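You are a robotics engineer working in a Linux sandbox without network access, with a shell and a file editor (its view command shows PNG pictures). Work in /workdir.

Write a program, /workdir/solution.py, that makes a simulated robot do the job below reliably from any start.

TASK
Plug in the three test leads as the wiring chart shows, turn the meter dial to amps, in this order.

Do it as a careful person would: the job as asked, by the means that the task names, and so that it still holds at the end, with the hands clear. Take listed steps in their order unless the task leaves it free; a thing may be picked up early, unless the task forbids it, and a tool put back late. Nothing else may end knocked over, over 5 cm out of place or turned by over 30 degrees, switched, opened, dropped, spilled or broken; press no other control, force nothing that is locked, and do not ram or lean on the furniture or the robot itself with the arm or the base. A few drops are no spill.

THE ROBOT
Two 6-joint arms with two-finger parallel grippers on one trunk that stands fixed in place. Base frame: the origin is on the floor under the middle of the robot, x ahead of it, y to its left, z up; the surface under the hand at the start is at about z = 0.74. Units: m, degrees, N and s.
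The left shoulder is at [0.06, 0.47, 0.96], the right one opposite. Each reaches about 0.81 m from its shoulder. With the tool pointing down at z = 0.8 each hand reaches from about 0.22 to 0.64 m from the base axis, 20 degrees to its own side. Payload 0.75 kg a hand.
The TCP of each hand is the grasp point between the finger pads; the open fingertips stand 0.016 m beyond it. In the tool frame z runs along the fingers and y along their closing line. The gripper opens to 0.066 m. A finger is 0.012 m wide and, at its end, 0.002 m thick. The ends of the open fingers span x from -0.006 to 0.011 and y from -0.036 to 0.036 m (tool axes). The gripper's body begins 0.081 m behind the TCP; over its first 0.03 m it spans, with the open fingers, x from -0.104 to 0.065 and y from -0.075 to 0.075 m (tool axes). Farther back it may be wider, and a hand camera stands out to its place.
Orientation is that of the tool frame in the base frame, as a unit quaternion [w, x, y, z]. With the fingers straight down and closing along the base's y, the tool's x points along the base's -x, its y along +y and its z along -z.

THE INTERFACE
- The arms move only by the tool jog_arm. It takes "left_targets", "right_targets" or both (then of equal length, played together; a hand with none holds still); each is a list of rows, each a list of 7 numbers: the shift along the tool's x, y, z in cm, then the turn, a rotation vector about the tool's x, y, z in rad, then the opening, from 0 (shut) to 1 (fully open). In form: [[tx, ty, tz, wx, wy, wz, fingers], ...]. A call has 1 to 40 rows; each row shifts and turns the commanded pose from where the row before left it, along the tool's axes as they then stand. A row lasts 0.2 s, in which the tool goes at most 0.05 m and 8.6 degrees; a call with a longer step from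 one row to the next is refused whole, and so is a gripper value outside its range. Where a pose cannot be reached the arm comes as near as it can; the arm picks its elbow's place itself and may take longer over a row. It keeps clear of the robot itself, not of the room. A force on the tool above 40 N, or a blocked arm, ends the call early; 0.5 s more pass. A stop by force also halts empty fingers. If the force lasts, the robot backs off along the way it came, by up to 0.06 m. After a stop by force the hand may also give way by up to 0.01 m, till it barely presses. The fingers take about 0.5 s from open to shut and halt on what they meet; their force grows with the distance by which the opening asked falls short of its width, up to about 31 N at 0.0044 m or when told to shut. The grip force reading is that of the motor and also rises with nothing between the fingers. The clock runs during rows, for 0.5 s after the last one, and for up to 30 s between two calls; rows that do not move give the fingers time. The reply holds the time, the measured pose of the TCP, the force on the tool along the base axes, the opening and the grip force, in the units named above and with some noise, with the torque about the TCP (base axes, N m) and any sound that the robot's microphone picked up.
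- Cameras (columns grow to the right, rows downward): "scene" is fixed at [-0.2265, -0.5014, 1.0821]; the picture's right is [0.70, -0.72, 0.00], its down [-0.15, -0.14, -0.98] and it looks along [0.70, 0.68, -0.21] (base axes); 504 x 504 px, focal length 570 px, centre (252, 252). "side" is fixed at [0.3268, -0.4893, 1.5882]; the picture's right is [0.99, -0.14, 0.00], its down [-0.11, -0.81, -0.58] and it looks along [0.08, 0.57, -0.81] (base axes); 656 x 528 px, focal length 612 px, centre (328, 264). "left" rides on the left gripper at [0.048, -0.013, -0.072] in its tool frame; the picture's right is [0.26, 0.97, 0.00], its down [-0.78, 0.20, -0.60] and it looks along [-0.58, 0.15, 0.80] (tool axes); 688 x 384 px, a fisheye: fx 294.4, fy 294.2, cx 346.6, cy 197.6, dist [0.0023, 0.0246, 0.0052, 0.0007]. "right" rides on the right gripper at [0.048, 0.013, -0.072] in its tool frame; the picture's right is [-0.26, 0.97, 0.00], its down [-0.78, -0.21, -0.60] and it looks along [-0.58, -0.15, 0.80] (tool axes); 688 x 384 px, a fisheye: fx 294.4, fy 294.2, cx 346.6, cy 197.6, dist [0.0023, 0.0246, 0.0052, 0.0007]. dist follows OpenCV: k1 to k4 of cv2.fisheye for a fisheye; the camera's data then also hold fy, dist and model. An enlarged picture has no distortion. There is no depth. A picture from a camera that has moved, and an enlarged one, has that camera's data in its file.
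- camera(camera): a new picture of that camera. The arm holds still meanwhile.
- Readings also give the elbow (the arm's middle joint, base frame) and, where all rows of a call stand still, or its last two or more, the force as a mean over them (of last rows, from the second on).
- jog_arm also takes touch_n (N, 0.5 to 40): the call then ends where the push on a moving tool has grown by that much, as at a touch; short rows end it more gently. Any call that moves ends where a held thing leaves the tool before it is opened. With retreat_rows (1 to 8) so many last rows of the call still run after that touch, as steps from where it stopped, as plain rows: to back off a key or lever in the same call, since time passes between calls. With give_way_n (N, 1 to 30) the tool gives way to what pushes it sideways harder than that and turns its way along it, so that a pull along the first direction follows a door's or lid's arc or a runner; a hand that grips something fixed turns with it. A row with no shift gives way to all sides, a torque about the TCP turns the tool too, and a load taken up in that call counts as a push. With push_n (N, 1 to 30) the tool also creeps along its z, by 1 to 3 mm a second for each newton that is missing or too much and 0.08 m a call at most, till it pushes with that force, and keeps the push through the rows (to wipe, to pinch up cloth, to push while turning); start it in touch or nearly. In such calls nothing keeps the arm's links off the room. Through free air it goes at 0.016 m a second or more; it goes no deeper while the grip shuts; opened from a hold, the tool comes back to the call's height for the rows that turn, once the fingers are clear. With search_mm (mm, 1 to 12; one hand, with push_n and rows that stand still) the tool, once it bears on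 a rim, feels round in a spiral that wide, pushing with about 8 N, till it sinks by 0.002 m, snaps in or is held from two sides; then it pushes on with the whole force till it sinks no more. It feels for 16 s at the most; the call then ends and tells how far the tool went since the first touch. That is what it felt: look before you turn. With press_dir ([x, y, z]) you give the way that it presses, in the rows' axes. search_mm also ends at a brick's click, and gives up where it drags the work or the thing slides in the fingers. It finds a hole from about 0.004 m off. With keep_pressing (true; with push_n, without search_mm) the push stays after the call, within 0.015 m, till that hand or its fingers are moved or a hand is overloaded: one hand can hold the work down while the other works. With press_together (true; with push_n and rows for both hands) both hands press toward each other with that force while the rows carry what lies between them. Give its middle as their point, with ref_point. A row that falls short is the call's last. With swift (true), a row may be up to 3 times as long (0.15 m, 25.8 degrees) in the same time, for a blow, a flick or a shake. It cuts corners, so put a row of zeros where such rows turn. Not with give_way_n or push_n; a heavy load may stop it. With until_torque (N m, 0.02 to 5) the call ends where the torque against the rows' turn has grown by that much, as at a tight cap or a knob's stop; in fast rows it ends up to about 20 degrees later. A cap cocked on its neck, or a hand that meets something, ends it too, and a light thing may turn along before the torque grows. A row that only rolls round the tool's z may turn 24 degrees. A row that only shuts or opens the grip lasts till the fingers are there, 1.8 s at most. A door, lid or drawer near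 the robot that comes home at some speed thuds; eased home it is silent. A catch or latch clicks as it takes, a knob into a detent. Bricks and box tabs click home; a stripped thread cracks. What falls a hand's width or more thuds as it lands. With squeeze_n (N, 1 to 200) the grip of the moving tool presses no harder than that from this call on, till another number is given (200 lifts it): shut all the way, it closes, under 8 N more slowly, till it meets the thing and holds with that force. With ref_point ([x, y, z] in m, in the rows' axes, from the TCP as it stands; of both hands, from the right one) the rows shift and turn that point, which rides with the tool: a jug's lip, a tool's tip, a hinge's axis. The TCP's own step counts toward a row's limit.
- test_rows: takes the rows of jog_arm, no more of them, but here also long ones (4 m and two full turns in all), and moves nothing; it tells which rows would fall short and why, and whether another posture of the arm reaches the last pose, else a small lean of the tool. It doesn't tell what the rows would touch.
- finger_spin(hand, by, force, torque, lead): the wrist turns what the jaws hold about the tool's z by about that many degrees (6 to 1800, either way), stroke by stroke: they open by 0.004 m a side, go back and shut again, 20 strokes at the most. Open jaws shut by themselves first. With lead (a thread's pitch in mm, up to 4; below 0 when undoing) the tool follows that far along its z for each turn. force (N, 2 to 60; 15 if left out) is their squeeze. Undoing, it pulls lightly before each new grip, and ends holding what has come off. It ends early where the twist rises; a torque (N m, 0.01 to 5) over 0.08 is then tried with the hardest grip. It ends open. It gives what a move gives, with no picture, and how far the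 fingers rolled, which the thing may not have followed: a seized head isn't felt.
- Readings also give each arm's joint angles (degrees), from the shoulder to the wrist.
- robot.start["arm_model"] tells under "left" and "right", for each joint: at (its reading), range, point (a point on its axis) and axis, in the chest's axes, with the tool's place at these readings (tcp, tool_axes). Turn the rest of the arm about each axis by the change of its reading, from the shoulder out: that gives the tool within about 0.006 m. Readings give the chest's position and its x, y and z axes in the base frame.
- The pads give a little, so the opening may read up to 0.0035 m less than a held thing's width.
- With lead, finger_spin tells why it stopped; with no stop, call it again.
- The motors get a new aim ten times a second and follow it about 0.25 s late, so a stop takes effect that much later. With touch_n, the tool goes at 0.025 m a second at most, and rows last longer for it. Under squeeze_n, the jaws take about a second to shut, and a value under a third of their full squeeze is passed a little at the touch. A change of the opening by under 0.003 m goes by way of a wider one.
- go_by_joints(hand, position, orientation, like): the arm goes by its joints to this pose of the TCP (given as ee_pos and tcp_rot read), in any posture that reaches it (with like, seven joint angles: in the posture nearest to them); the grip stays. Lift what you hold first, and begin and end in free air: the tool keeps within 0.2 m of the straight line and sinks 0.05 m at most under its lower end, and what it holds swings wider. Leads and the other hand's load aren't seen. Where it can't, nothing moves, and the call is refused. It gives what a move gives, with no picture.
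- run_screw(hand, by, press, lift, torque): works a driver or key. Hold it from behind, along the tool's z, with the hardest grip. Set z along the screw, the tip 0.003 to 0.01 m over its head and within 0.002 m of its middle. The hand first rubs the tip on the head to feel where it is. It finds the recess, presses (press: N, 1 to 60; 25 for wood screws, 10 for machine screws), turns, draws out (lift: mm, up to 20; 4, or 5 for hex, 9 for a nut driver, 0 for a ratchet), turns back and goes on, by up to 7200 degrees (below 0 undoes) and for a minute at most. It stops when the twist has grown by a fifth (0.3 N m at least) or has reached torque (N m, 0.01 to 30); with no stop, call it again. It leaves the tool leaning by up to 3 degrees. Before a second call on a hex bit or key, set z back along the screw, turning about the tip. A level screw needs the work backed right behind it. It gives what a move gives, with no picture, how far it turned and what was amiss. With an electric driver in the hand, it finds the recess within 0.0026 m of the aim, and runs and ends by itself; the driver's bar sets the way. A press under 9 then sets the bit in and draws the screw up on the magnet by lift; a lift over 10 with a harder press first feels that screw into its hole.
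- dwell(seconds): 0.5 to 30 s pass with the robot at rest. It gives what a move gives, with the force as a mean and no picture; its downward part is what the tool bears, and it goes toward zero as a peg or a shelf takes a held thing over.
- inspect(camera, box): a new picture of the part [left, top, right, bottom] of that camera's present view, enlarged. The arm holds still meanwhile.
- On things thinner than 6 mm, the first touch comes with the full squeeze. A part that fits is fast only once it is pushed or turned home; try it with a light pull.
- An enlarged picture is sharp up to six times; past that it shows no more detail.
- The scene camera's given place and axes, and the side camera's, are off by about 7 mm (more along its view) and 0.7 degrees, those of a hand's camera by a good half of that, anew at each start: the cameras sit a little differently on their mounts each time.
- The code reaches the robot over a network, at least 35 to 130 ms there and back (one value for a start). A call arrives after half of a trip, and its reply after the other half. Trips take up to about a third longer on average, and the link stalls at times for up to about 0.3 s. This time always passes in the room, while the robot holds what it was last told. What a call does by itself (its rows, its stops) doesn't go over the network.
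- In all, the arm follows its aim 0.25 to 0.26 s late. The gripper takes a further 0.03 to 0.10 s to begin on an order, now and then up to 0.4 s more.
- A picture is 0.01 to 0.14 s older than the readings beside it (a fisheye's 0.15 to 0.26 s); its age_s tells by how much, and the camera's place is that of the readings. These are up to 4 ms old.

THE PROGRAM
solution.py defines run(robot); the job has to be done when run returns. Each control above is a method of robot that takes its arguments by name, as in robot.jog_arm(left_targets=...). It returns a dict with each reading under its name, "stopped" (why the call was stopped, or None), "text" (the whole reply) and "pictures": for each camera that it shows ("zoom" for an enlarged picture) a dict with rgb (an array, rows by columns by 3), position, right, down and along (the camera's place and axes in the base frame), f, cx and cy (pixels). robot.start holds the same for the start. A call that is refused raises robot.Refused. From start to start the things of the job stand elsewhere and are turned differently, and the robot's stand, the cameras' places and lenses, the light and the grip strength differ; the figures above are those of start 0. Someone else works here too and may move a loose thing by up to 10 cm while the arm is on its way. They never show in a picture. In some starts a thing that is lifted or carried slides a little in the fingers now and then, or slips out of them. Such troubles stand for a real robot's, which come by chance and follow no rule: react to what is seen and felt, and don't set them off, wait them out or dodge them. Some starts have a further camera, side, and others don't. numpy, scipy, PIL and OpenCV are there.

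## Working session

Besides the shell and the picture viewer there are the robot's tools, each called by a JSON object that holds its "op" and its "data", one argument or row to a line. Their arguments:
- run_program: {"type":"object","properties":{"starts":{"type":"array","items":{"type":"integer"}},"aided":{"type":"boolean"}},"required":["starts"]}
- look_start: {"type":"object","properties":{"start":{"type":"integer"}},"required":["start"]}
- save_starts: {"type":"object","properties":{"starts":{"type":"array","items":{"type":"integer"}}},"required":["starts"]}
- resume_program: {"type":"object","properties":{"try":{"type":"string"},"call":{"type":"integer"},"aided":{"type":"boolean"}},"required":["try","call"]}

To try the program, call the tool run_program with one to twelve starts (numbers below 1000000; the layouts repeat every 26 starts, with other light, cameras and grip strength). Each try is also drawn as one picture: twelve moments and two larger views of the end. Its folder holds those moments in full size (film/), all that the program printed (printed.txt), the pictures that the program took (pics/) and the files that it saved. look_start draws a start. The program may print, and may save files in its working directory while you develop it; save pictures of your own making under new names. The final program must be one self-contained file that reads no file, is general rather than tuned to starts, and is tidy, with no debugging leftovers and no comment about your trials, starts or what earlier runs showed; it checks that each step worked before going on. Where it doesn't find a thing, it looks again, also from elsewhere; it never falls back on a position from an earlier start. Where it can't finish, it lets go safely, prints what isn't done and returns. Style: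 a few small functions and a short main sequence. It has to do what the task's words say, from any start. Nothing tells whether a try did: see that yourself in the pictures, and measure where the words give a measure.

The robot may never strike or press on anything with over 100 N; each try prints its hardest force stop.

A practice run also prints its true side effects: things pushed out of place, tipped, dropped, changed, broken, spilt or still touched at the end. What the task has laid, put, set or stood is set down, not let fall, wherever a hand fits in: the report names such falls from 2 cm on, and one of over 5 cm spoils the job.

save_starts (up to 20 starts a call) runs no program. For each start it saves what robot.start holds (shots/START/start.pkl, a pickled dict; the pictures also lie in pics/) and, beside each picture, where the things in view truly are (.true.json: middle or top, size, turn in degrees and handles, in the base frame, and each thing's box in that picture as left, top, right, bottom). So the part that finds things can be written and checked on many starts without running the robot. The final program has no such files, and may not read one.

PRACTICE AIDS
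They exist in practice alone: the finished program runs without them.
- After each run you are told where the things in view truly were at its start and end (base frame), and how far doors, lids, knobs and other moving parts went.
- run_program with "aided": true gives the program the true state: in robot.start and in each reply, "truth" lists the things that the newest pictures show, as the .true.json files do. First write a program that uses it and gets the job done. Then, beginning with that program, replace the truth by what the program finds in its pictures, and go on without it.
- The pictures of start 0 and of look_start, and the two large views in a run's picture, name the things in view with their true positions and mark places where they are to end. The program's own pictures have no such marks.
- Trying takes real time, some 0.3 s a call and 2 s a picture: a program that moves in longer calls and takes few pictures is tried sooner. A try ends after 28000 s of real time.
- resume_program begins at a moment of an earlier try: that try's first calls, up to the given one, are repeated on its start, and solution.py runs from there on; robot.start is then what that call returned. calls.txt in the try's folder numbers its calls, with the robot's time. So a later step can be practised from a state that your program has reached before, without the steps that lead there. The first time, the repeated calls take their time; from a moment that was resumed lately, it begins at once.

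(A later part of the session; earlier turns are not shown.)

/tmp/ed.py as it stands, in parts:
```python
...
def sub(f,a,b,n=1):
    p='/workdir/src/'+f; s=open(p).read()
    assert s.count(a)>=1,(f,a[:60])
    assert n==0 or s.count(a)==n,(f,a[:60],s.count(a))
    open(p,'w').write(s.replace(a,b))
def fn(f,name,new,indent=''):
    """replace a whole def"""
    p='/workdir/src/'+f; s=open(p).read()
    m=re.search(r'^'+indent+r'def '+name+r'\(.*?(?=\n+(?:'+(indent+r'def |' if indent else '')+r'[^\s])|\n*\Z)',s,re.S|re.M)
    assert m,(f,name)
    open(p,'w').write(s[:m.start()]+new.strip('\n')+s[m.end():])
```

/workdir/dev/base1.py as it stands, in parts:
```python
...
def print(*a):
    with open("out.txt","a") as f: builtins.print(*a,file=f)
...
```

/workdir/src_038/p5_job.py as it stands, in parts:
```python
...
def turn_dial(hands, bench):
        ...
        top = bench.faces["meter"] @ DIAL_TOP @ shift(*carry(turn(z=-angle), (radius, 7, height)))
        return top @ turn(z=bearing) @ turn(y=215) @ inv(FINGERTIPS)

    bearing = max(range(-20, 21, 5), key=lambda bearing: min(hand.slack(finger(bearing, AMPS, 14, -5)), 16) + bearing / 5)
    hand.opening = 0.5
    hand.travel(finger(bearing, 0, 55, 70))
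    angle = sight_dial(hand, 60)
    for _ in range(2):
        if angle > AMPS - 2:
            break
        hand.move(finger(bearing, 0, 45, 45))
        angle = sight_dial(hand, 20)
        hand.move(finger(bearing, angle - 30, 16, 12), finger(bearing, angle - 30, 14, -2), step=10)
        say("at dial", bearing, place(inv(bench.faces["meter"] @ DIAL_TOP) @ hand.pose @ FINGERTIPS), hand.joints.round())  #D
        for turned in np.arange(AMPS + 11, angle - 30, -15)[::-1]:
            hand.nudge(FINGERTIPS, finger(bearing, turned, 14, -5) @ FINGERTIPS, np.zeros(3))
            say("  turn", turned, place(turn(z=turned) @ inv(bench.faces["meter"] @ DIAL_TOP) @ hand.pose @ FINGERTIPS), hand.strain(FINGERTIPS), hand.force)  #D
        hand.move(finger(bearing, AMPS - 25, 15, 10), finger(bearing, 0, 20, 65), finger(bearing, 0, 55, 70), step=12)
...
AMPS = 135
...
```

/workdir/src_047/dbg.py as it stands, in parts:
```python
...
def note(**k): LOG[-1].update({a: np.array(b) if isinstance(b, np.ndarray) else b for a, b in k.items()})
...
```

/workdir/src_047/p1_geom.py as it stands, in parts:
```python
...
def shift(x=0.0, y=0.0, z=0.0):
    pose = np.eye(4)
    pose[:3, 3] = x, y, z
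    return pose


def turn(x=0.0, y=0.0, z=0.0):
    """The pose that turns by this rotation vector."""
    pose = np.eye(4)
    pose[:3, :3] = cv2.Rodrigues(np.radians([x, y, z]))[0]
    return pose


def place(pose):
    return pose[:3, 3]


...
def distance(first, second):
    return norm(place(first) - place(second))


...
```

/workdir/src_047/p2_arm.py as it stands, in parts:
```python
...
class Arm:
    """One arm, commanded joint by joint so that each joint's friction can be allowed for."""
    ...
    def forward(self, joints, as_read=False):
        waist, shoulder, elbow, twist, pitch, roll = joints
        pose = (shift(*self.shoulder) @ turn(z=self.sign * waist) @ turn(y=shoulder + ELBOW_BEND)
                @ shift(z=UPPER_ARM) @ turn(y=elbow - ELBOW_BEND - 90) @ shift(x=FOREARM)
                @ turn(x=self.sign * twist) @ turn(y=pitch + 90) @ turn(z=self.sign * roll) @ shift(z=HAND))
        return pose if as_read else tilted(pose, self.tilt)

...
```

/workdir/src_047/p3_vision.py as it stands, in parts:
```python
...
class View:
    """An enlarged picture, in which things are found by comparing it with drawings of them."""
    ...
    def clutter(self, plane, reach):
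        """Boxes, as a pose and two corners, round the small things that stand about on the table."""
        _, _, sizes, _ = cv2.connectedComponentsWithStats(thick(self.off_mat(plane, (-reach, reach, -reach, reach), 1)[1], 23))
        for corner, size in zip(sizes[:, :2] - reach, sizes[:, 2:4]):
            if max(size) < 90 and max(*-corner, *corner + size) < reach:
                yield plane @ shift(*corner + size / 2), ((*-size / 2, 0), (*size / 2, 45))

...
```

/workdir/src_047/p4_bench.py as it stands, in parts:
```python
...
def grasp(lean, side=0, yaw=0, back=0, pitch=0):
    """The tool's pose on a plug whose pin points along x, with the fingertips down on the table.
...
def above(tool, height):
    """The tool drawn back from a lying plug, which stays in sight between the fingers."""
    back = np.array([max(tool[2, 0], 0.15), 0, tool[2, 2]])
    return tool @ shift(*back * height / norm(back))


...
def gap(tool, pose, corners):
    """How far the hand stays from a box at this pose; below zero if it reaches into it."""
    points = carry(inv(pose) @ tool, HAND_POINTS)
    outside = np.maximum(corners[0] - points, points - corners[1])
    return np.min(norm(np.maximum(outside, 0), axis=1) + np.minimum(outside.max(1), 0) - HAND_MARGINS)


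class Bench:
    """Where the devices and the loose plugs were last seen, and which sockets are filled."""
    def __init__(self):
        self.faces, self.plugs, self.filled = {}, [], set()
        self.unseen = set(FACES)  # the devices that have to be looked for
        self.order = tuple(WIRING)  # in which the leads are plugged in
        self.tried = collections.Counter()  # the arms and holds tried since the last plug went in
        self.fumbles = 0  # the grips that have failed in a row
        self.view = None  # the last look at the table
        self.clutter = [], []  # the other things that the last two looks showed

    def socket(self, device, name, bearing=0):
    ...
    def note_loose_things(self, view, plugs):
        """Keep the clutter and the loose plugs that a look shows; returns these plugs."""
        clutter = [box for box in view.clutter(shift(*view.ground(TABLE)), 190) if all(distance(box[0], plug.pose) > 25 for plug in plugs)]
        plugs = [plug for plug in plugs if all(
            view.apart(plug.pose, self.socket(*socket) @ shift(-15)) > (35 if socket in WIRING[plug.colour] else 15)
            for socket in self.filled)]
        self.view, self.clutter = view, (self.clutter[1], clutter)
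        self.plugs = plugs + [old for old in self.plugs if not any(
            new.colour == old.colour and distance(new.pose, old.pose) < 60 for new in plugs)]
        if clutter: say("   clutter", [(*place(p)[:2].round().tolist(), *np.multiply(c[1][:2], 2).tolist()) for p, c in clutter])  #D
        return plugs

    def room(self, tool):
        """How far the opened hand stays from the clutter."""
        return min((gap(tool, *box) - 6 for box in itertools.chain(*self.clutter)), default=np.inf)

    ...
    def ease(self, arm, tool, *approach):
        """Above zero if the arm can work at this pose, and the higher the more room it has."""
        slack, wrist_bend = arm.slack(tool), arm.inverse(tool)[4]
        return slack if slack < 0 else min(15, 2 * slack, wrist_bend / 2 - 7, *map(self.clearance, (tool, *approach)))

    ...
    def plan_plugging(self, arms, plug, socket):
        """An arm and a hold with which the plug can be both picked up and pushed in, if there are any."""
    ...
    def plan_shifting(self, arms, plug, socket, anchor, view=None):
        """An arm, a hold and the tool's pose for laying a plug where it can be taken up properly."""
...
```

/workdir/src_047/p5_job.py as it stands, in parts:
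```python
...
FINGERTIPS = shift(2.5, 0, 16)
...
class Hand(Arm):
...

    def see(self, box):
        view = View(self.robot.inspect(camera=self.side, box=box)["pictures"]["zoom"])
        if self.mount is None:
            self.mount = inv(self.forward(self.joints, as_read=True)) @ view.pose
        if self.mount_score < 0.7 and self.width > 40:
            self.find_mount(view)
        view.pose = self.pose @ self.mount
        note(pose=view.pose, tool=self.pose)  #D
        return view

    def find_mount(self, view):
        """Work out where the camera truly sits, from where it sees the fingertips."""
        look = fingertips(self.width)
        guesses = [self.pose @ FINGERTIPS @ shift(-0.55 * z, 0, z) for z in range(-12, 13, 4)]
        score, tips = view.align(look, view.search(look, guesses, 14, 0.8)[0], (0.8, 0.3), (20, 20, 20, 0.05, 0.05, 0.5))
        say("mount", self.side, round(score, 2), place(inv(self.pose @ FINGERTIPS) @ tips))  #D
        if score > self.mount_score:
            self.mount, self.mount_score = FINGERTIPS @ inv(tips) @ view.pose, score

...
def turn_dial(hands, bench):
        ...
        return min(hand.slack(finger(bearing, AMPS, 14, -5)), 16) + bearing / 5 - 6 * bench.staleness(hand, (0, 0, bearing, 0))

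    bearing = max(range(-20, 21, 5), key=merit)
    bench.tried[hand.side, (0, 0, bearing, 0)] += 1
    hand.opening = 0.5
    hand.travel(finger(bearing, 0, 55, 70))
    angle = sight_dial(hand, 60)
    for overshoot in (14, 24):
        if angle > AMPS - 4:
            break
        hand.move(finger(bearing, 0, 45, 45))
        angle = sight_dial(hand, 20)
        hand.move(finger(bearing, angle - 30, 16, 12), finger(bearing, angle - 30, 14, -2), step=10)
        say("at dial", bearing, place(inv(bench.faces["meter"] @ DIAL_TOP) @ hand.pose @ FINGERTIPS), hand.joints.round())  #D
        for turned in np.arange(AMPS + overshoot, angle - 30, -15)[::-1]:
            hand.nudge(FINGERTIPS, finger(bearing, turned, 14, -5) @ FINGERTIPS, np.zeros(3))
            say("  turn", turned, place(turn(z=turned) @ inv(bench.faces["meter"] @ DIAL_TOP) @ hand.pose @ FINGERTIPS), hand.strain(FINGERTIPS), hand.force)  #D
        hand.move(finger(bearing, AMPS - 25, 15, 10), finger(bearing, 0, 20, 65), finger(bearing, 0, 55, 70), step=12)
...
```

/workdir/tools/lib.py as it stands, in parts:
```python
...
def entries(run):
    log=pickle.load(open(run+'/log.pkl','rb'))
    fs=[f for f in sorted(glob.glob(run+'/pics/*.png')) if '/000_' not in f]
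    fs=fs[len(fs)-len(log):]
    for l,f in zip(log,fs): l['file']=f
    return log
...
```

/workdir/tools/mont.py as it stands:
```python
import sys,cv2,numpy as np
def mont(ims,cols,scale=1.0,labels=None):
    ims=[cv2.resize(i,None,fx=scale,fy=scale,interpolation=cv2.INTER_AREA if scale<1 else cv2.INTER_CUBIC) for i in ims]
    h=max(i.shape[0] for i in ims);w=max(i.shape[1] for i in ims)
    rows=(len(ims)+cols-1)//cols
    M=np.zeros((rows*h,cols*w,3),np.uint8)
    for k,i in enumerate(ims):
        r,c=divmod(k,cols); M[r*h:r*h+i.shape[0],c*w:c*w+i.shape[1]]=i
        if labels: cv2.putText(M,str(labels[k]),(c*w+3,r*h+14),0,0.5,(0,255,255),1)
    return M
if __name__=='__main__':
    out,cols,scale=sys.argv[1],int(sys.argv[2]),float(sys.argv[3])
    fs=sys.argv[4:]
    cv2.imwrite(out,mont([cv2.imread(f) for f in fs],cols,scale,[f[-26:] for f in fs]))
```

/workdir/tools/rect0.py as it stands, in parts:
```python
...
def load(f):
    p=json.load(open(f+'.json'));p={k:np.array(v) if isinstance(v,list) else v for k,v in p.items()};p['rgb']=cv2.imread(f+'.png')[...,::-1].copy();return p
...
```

View /workdir/v/o.png

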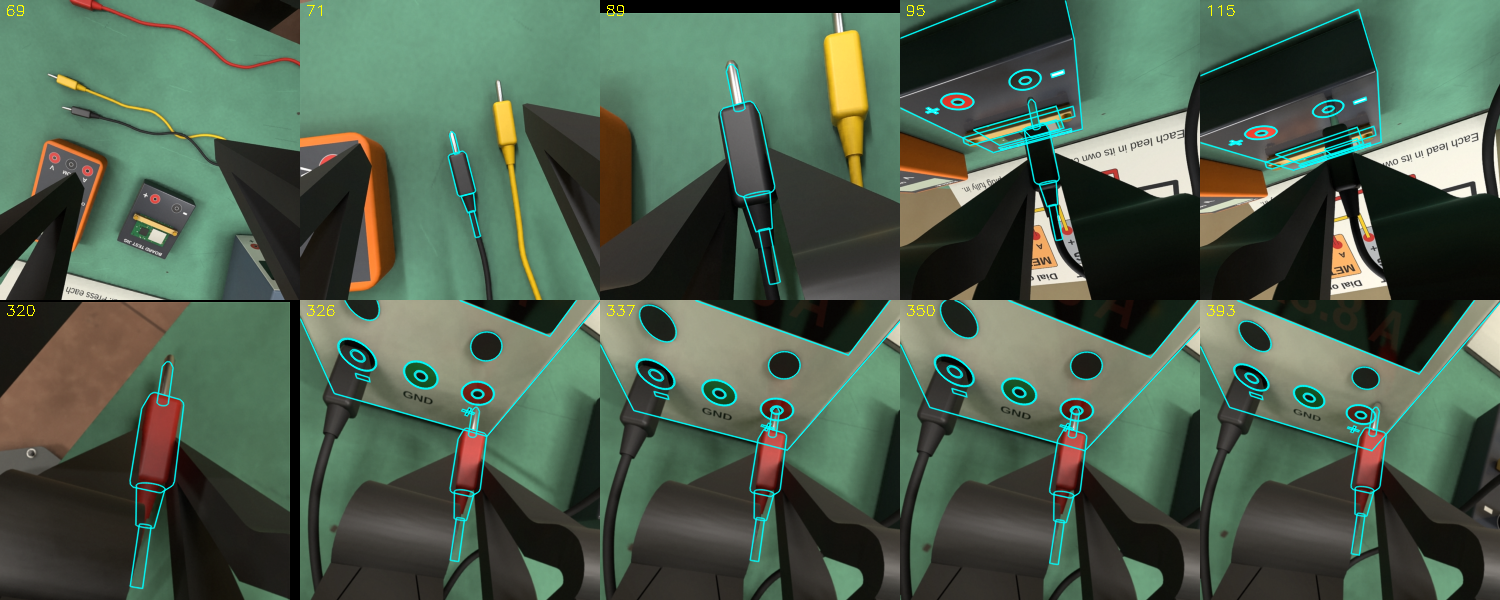

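```bash
cd /workdir && cat > /tmp/e6.py <<'EOF'
from ed import *
fn('p5_job.py','see','''    def see(self, box):
        view = View(self.robot.inspect(camera=self.side, box=box)["pictures"]["zoom"])
        view.pose = inv(self.forward(self.joints, as_read=True)) @ view.pose
        if self.mount is None:
            self.mount = view.pose
        if self.mount_score < 0.7 and self.width > 40:
            self.find_mount(view)
        view.pose = self.pose @ self.mount
        note(pose=view.pose, tool=self.pose)  #D
        return view
''','    ')
sub('p5_job.py','[self.pose @ FINGERTIPS @ shift(-0.55','[FINGERTIPS @ shift(-0.55')
sub('p5_job.py','inv(self.pose @ FINGERTIPS) @ tips','inv(FINGERTIPS) @ tips')
sub('p4_bench.py','''        self.clutter = [], []  # the other things that the last two looks showed
''','''        self.clutter = []  # boxes round the other things on it
''')
sub('p4_bench.py','''        self.view, self.clutter = view, (self.clutter[1], clutter)
''','''        self.view = view
        self.clutter = clutter + [old for old in self.clutter if all(distance(new[0], old[0]) > 30 for new in clutter)]
''')
sub('p4_bench.py','itertools.chain(*self.clutter)','self.clutter')
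sub('p5_job.py','''        if angle > AMPS - 4:
            break''','''        if angle > AMPS - 2:
            break''')
EOF
python3 /tmp/e6.py; cat > tools/t24.py <<'EOF'
from lib import *
class R: start=pickle.load(open('shots/0/start.pkl','rb'))
A=[Arm(R,'left'),Arm(R,'right')]
def say(*a): pass
p=shift(254,329,746)@turn(z=93); cube=(shift(303,348,740)@turn(z=6),((-19,-19,0),(19,19,38)))
for run in ('047_start226','047_start252'):
    b=Bench(); n=0; looks=[]
    for t in open('runs/'+run+'/out.txt'):
        if t.endswith(' pic\n'): n=int(t.split()[0][1:])
        if t.startswith('LOOK'): looks.append(n)
        if t.startswith('MARK'): m=t.split()[1]
        if t.startswith('PICK red'): break
    b.__dict__.update(pickle.load(open(f'runs/{run}/state{m}.pkl','rb'))[1],clutter=[],plugs=[])
    for l in entries('runs/'+run):
        if l['n'] in looks: v=view(l); v.pose=l['pose']; b.note_loose_things(v,[])
    print([(*place(q)[:2].round().tolist(), *np.multiply(c[1][:2], 2).tolist()) for q, c in b.clutter])
    q=shift(253,338,743)@turn(z=93)
    for h in ((40,14,24),(40,0,24),(40,0,12),(40,7,12),(40,0,0),(40,7,0),(33,0,12),(26,0,0)):
        T=q@grasp(*h); print(h,'true gap %.0f'%gap(p@grasp(*h),*cube),'room %.0f'%b.room(T),'ease %.0f'%b.ease(A[0],T,above(T,40),above(T,80)))
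    pl=b.plan_plugging(A,q,('supply','+')); print(pl and pl[1]); t=time.time(); a,h,T=b.plan_shifting(A,q,('supply','+'),None); print(h,place(T),time.time()-t)
EOF
python3 tools/t24.py | sed 's/np.float64//g'
```

```text
Traceback (most recent call last):
  File "/workdir/tools/t24.py", line 15, in <module>
    if l['n'] in looks: v=view(l); v.pose=l['pose']; b.note_loose_things(v,[])
                                                     ~~~~~~~~~~~~~~~~~~~^^^^^^
  File "<string>", line 606, in note_loose_things
NameError: name 'say' is not defined
```

```bash
cd /workdir && wc -l src/*.py && cat tools/lib.py && cat tools/t24.py && cat tools/build.sh tools/final.sh
```

```text
   46 src/dbg.py
   79 src/p1_geom.py
  189 src/p2_arm.py
  252 src/p3_vision.py
  177 src/p4_bench.py
  607 src/p5_job.py
   29 src/x1.py
   13 src/x2.py
   70 src/x3.py
   25 src/x4.py
   15 src/x5.py
    6 src/x6.py
   14 src/x7.py
 1522 total
import json,glob,pickle,sys,time,os
exec(''.join(open(f).read() for f in sorted(glob.glob('src/p[0-9]*.py'))))
from mont import mont
np.set_printoptions(precision=1, suppress=True, linewidth=200)
def entries(run):
    log=pickle.load(open(run+'/log.pkl','rb'))
    fs=[f for f in sorted(glob.glob(run+'/pics/*.png')) if '/000_' not in f]
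    fs=fs[len(fs)-len(log):]
    for l,f in zip(log,fs): l['file']=f
    return log
def view(l):
    p=dict(l['pic']);p['rgb']=cv2.imread(l['file'])[...,::-1];return View(p)
def tool(l):
    s=l['args']['camera'];T=shift(*np.multiply(l['state'][s+'_ee_pos'],1000));T[:3,:3]=Rotation.from_quat(np.roll(l['state'][s+'_tcp_rot'],-1)).as_matrix();return T
def truth(run):
    T=pickle.load(open(run+'/truth.pkl','rb'));F={};PL=[]
    for t in T:
        D=shift(*np.multiply(t['centre'][:2],1000),740)@turn(z=t.get('yaw',0))
        if t['name']=='bench supply':F['supply']=D@shift(y=-90)@turn(x=90)
        if t['name']=='test jig':F['jig']=D@shift(z=30)
        if t['name']=='orange multimeter':F['meter']=D@shift(z=36)
    for c in('black','yellow','red'):
        Ld=[t for t in T if t['name']==c+' test lead']
        for t in T:
            if t['name']==c+' banana plug' and Ld:
                p=np.array(t['centre'])*1000;e=min(np.array(Ld[0]['corners'])*1000,key=lambda e:norm(e-p))
                if all(norm(p-place(o))>8 for _,o in PL): PL.append((c,shift(*p)@turn(z=heading(p-e))))
    return F,PL
def proj(v,P):
    u=carry(inv(v.pose),P)@v.lens.T;return u[...,:2]/u[...,2:]
def overlay(v,items,crop=None,size=300,gain=1):
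    im=cv2.convertScaleAbs(v.rgb[...,::-1],alpha=gain);o=np.zeros(2);k=size/im.shape[0]
    if crop:
        look,pose=items[0][:2];w=look.window;u=proj(v,carry(pose,grid(w[:2],w[2:],[0])));c=(u.min(0)+u.max(0))/2;h=np.ptp(u,axis=0).max()/2*crop;o=c-h;k=size/2/h
    im=cv2.warpAffine(blur(im,max(.01,.4/k)),np.array([[k,0,-o[0]*k],[0,k,-o[1]*k]]),(size,size),flags=cv2.INTER_CUBIC)
    for it in items:
        for _,p in it[0].parts:
            cv2.polylines(im,[cv2.convexHull(np.int32((proj(v,carry(it[1],p))-o)*k*16))],True,(255,255,0),1,cv2.LINE_AA,4)
        if len(it)>2: cv2.putText(im,it[2],tuple(int(x) for x in np.clip((proj(v,place(it[1]))-o)*k+[10,0],0,size-30)),0,.45,(255,255,255))
    return im
RUNS=sorted(glob.glob('runs/015_*')+glob.glob('runs/016_*'))
def flat(v,pose,w,k):
    seen=inv(v.pose)@pose;W=v.lens@seen[:3,[0,1,3]]@[[1/k,0,w[0]],[0,1/k,w[2]],[0,0,1]]
    return cv2.warpPerspective(v.rgb[...,::-1],W,(int((w[1]-w[0])*k),int((w[3]-w[2])*k)),flags=cv2.WARP_INVERSE_MAP|cv2.INTER_CUBIC)
def marks(im,w,k,step=5):
    im=np.ascontiguousarray(np.uint8(np.clip(im,0,255)))
    for x in range(-200,200,step):
        for y in range(-200,200,step):
            cv2.drawMarker(im,(int((x-w[0])*k),int((y-w[2])*k)),(255,255,0),0,3 if x and y else 7)
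        if x%(2*step)==0:
            cv2.putText(im,str(x),(int((x-w[0])*k)-8,12),0,.35,(0,255,255));cv2.putText(im,str(x),(0,int((x-w[2])*k)+4),0,.35,(0,255,255))
    return im
def cview(run,l):
    v=view(l);v.pose=tool(l)@pickle.load(open('dev/mounts.pkl','rb'))[run,l['args']['camera']];return v
def scatter(pts,xr,yr,title,step=0.5,size=260):
    im=np.full((size,size,3),255,np.uint8); f=lambda x,y:(int((x-xr[0])/(xr[1]-xr[0])*size),int(size-(y-yr[0])/(yr[1]-yr[0])*size))
    for g in np.arange(-40,41)*step:
        c=(0,0,0) if g==0 else (215,215,215); cv2.line(im,f(g,yr[0]),f(g,yr[1]),c); cv2.line(im,f(xr[0],g),f(xr[1],g),c)
    for x,y,c in pts: cv2.circle(im,f(x,y),1,c,-1)
    cv2.putText(im,title,(3,12),0,.4,(0,0,0)); cv2.rectangle(im,(0,0),(size-1,size-1),(0,128,0)); return im
from lib import *
class R: start=pickle.load(open('shots/0/start.pkl','rb'))
A=[Arm(R,'left'),Arm(R,'right')]
def say(*a): pass
p=shift(254,329,746)@turn(z=93); cube=(shift(303,348,740)@turn(z=6),((-19,-19,0),(19,19,38)))
for run in ('047_start226','047_start252'):
    b=Bench(); n=0; looks=[]
    for t in open('runs/'+run+'/out.txt'):
        if t.endswith(' pic\n'): n=int(t.split()[0][1:])
        if t.startswith('LOOK'): looks.append(n)
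        if t.startswith('MARK'): m=t.split()[1]
        if t.startswith('PICK red'): break
    b.__dict__.update(pickle.load(open(f'runs/{run}/state{m}.pkl','rb'))[1],clutter=[],plugs=[])
    for l in entries('runs/'+run):
        if l['n'] in looks: v=view(l); v.pose=l['pose']; b.note_loose_things(v,[])
    print([(*place(q)[:2].round().tolist(), *np.multiply(c[1][:2], 2).tolist()) for q, c in b.clutter])
    q=shift(253,338,743)@turn(z=93)
    for h in ((40,14,24),(40,0,24),(40,0,12),(40,7,12),(40,0,0),(40,7,0),(33,0,12),(26,0,0)):
        T=q@grasp(*h); print(h,'true gap %.0f'%gap(p@grasp(*h),*cube),'room %.0f'%b.room(T),'ease %.0f'%b.ease(A[0],T,above(T,40),above(T,80)))
    pl=b.plan_plugging(A,q,('supply','+')); print(pl and pl[1]); t=time.time(); a,h,T=b.plan_shifting(A,q,('supply','+'),None); print(h,place(T),time.time()-t)
cd /workdir; cat src/p[0-9]*.py src/dbg.py $@ > solution.py; python3 -c "import ast;ast.parse(open('solution.py').read())"
cd /workdir; cat src/p[0-9]*.py | grep -v '#D$' | python3 -c "import sys;print(sys.stdin.read().rstrip('\n'))" > solution.py; python3 -c "import ast;ast.parse(open('solution.py').read())"; wc -l solution.py; grep -n "say(\|note(\|mark(\|trace(\|SPY\|brief(" solution.py
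```

```bash
cd /workdir && cat src/p1_geom.py src/p2_arm.py
```

```text
"""Plug in the three test leads as the wiring chart shows, then turn the meter's dial to amps.

Lengths are in mm and angles in degrees. A pose is a 4 x 4 matrix in the base frame.
"""
import collections
import contextlib
import itertools

import cv2
import numpy as np
from numpy.linalg import inv, norm
from scipy.spatial.transform import Rotation

# The wiring chart: each lead's sockets, the left one first.
WIRING = {"black": (("supply", "-"), ("jig", "-")),
          "yellow": (("jig", "+"), ("meter", "COM")),
          "red": (("supply", "+"), ("meter", "A"))}
AMPS = 135  # the dial's last mark, clockwise from OFF

# ---------------------------------------------------------------- geometry


def shift(x=0.0, y=0.0, z=0.0):
    pose = np.eye(4)
    pose[:3, 3] = x, y, z
    return pose


def turn(x=0.0, y=0.0, z=0.0):
    """The pose that turns by this rotation vector."""
    pose = np.eye(4)
    pose[:3, :3] = cv2.Rodrigues(np.radians([x, y, z]))[0]
    return pose


def place(pose):
    return pose[:3, 3]


def tilted(pose, rotation):
    """The pose turned on the spot."""
    pose = pose.copy()
    pose[:3, :3] = rotation @ pose[:3, :3]
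    return pose


def raised(pose, height):
    return shift(z=max(0, height - pose[2, 3])) @ pose


def distance(first, second):
    return norm(place(first) - place(second))


def carry(pose, points):
    return np.asarray(points, float) @ pose[:3, :3].T + pose[:3, 3]


def rotation_vector(pose):
    return Rotation.from_matrix(pose[:3, :3]).as_rotvec(degrees=True)


def heading(vector):
    return np.degrees(np.arctan2(vector[1], vector[0]))


def grid(*ranges):
    return np.array(list(itertools.product(*ranges)), float)


def discounted(value, noise):
    """A measured value, drawn towards zero where it is no greater than the noise."""
    return value ** 3 / (value ** 2 + noise ** 2)


class Trouble(Exception):
    """A step didn't work."""


# ---------------------------------------------------------------- the arms

UPPER_ARM, FOREARM, HAND, ELBOW_BEND = 305.8, 300.0, 199.8, 11.23
LONGEST_SPAN = 590.0  # from shoulder to wrist; a straighter arm takes its own friction for a load
JOINT_RANGE = np.array([[-60, -100, 20, -173, 6, -173], [120, 68.5, 175, 173, 124, 173]])
JOINT_RESERVE = np.array([5, 5, 20, 14, 10, 14])
FRICTION_LAG = np.array([[-0.15, -1.5, -0.4, -0.3, -0.3, -0.3], [0.15, 0.7, 0.4, 0.3, 0.3, 0.3]])
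LAG_SPREAD = np.array([0.5, 1.4, 0.8, 0.15, 0.25, 0.15])
REVERSAL_DOUBT = np.array([0.06, 0.44, 0.16, 0.3, 0.15, 0.2])
SOFTNESS = np.array([0.33, 0.22, 0.2, 0.35, 0.35, 0.35])  # degrees that a joint yields for each N m
FULL_OPENING = 66.0


class Arm:
    """One arm, commanded joint by joint so that each joint's friction can be allowed for."""

    def __init__(self, robot, side):
        self.robot, self.side = robot, side
        self.sign = 1 if side == "right" else -1
        self.shoulder = np.array([60.0, -470.0 * self.sign, 960.0])
        self.lag = FRICTION_LAG.copy()  # command minus joint, while it moves backwards and forwards
        self.way = np.zeros(6)  # the way in which each joint moved last
        self.sag = np.zeros(6)  # any further lag that the joints show in free air
        self.tilt = np.eye(3)  # the hand's true attitude against its reading
        self.adrift = False  # whether the arm's aim may differ from the command kept here
        self.stops = 0  # how often it has stopped early since it last moved freely
        self.snapped = False  # whether a plug was heard to snap home
        self.read(robot.start)
        self.command, self.opening = self.joints, self.width

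    def forward(self, joints, as_read=False):
        waist, shoulder, elbow, twist, pitch, roll = joints
        pose = (shift(*self.shoulder) @ turn(z=self.sign * waist) @ turn(y=shoulder + ELBOW_BEND)
                @ shift(z=UPPER_ARM) @ turn(y=elbow - ELBOW_BEND - 90) @ shift(x=FOREARM)
                @ turn(x=self.sign * twist) @ turn(y=pitch + 90) @ turn(z=self.sign * roll) @ shift(z=HAND))
        return pose if as_read else tilted(pose, self.tilt)

    def inverse(self, pose, longest=UPPER_ARM + FOREARM - 0.01):
        pose = tilted(pose, self.tilt.T)
        wrist = place(pose) - HAND * pose[:3, 2] - self.shoulder
        span = np.clip(norm(wrist), 50, longest)
        rise = np.degrees(np.arcsin(wrist[2] / norm(wrist)))
        upper, fore = (np.degrees(np.arccos((a * a + span * span - b * b) / (2 * a * span)))
                       for a, b in ((UPPER_ARM, FOREARM), (FOREARM, UPPER_ARM)))
        shoulder = 90 - rise - upper - ELBOW_BEND
        hand = turn(y=rise - fore) @ turn(z=-heading(wrist)) @ pose
        return np.array([self.sign * heading(wrist), shoulder, fore - rise + 90 - shoulder,
                         self.sign * heading([-hand[2, 2], hand[1, 2]]),
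                         np.degrees(np.arccos(np.clip(hand[0, 2], -1, 1))),
                         self.sign * heading([-hand[0, 0], hand[0, 1]])])

    def jacobian(self, joints, held=np.eye(4)):
        """Shift and turn of a held frame for one degree of each joint."""
        pose = self.forward(joints) @ held
        moved = [self.forward(joints + change) @ held for change in np.eye(6) * 0.01]
        spins = [(other[:3, :3] @ pose[:3, :3].T)[[2, 0, 1], [1, 2, 0]] for other in moved]
        return np.c_[[place(other) - place(pose) for other in moved], np.degrees(spins)].T / 0.01

    def slack(self, pose):
        """How far the joints stay from their limits at this pose; below zero if it is out of easy reach."""
        joints = self.inverse(pose)
        return (np.minimum(joints - JOINT_RANGE[0], JOINT_RANGE[1] - joints) - JOINT_RESERVE).min()

    def turns_short_way(self, start, goal):
        halfway = self.forward((self.inverse(start) + self.inverse(goal)) / 2)
        return halfway[:, 1] @ (start + goal)[:, 1] > 0

    def level(self, seen, true):
        """Learn the hand's tilt from a known direction; returns the correction for what was seen."""
        fix = turn(*np.degrees(np.cross(seen, true) / norm(seen) / norm(true)))
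        fix = shift(*place(self.pose)) @ fix @ shift(*-place(self.pose))
        self.tilt, self.pose = fix[:3, :3] @ self.tilt, fix @ self.pose
        return fix

    def reset_tilt(self, tilt=np.eye(3)):
        self.tilt, self.pose = tilt, tilted(self.pose, tilt @ self.tilt.T)

    def read(self, reply):
        attitude = Rotation.from_quat(np.roll(reply[self.side + "_tcp_rot"], -1)).as_matrix()
        self.pose = tilted(shift(*np.multiply(reply[self.side + "_ee_pos"], 1000)), self.tilt @ attitude)
        self.joints = self.inverse(self.pose)
        self.force = np.array(reply[self.side + "_wrist_force"])
        self.width = reply[self.side + "_width"] * 1000
        self.snapped |= "snap" in reply["text"]

    def play(self, commands, rest=1):
        """Send joint commands as rows, with some rows of rest after them."""
        path = [self.command]
        for command in commands:
            jump = inv(self.forward(path[-1])) @ self.forward(command)
            count = int(max(norm(place(jump)) / 42, norm(rotation_vector(jump)) / 7.5, norm(command - path[-1]) / 15)) + 1
            path += list(np.linspace(path[-1], command, count + 1)[1:])
        path = path[1:] + path[-1:] * rest
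        while path:
            poses = [self.forward(joints, as_read=True) for joints in [self.command] + path[:40]]
            rows = [[*place(step) / 10, *np.radians(rotation_vector(step)), min(self.opening / FULL_OPENING, 1)]
                    for step in inv(poses[:-1]) @ poses[1:]]
            reply = self.robot.jog_arm(**{self.side + "_targets": np.array(rows).tolist()})
            self.read(reply)
            self.command, done = path[len(rows) - 1], len(rows)
            CALLS.append((SPY[0].n, self.side, self.command.copy(), self.joints, self.way, self.force, reply[self.side + "_wrist_torque"]))  #D
            if self.opening > 0 and "left the tool" in (reply["stopped"] or ""):  # Open fingers merely brushed something.
                self.command, done = self.joints, np.argmin(norm(path[:40] - self.joints, axis=1))
            elif reply["stopped"] or "out of reach" in reply["text"]:
                self.command, self.way = self.joints, np.zeros(6)
                self.adrift |= not reply["stopped"]
                self.stops += 1
                raise Trouble(f"the {self.side} arm stopped early")
            path = path[done:]

    def rebase(self):
        """Give the arm its present pose as an absolute aim, since rows only ever add to the last aim."""
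        self.relax()
        pose = self.forward(self.joints, as_read=True)
        with contextlib.suppress(self.robot.Refused):
            reply = self.robot.go_by_joints(hand=self.side, position=(place(pose) / 1000).tolist(),
                                            orientation=np.roll(Rotation.from_matrix(pose[:3, :3]).as_quat(), 1).tolist())
            self.command, self.adrift = self.joints, False
            self.read(reply)

    def grip(self, opening):
        self.opening = opening
        self.play([])

    def relax(self):
        """Stop pressing on whatever the hand touches."""
        self.way = np.zeros(6)
        self.play([self.joints + self.lag.mean(0)], rest=0)

    def lead(self):
        """By how much the commands must lead the joints to keep them moving their present way."""
        return np.where(self.way == 0, self.lag.mean(0), np.where(self.way < 0, *self.lag))

    def line(self, start, goal, step=30):
        """Joints along a straight path of the fingers, while the wrist's joints turn evenly."""
        first, last = (np.clip(self.inverse(pose, LONGEST_SPAN), *JOINT_RANGE) for pose in (start, goal))
        start, goal = place(self.forward(first)), place(self.forward(last))
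        count = int(max(norm(goal - start) / step, norm(last - first) / 7)) + 2
        path = np.linspace(first, last, count)[1:]
        for joints, point in zip(path, np.linspace(start, goal, count)[1:]):
            slope = self.jacobian(joints)[:3, :3]
            for _ in range(6):
                change = 0.6 * np.linalg.solve(slope.T @ slope + 0.3 * np.eye(3), slope.T @ (point - place(self.forward(joints))))
                if joints[2] + change[2] > min(first[2], last[2], 45) - 2:
                    joints[:3] += change
        return path

    def move(self, *goals, step=30):
        """Go through these poses in straight lines, in free air."""
        commands, before = [], self.joints
        for start, goal in zip([self.pose, *goals], goals):
            for joints in self.line(start, goal, step):
                self.way = np.where(abs(joints - before) > 0.1, np.sign(joints - before), self.way)
                commands.append(joints + self.lead())
                before = joints
        self.play(commands)
        lag = np.clip(self.command - self.joints, FRICTION_LAG - LAG_SPREAD, FRICTION_LAG + LAG_SPREAD)
        self.lag = np.where([self.way < 0, self.way > 0], lag, self.lag)
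        self.tare()
        say("   lag", (self.command - self.joints).round(2).tolist(), "way", self.way.astype(int).tolist(), "miss", place(self.pose) - place(goals[-1]))  #D

    def nudge(self, held, goal, axis):
        """Bring a held frame close to the goal, most of all across the axis, reversing few joints."""
        pose = self.pose @ held
        weight = np.eye(6) * 0.5
        weight[:3, :3] = 2 * np.eye(3) - 1.3 * np.outer(axis, axis)
        miss = weight @ np.r_[place(goal) - place(pose), rotation_vector(goal @ inv(pose))]
        slope = weight @ self.jacobian(self.joints, held)
        doubt = (REVERSAL_DOUBT * norm(slope, axis=0)) ** 2
        choices = [np.linalg.solve(part.T @ part + 0.15 * np.eye(6), part.T @ miss)
                   for part in slope * grid(*[(0, 1)] * 6)[:, None]]
        change = min(choices, key=lambda c: norm(slope @ c - miss) ** 2 + doubt @ (c * self.way < 0))
        turning = (change != 0) & (np.sign(change) != self.way)
        lead = self.lead()
        self.way = np.where(turning, np.sign(change), self.way)
        self.play([self.command + self.lead() - lead + change], rest=0)

    def tare(self):
        self.sag = self.command - self.lead() - self.joints

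    def strain(self, held):
        """How far the commanded place of a held frame lies beyond where it has got to."""
        return place(self.forward(self.command - self.lead() - self.sag) @ held) - place(self.pose @ held)

    def press(self, held, goal, force):
        """Keep a held frame at the goal, bearing with this force along its x axis."""
        torques = np.degrees(self.jacobian(self.joints, held)[:3].T @ goal[:3, 0]) * force / 1000
        self.play([self.inverse(goal @ inv(held)) + self.lead() + self.sag + SOFTNESS * torques], rest=0)
```

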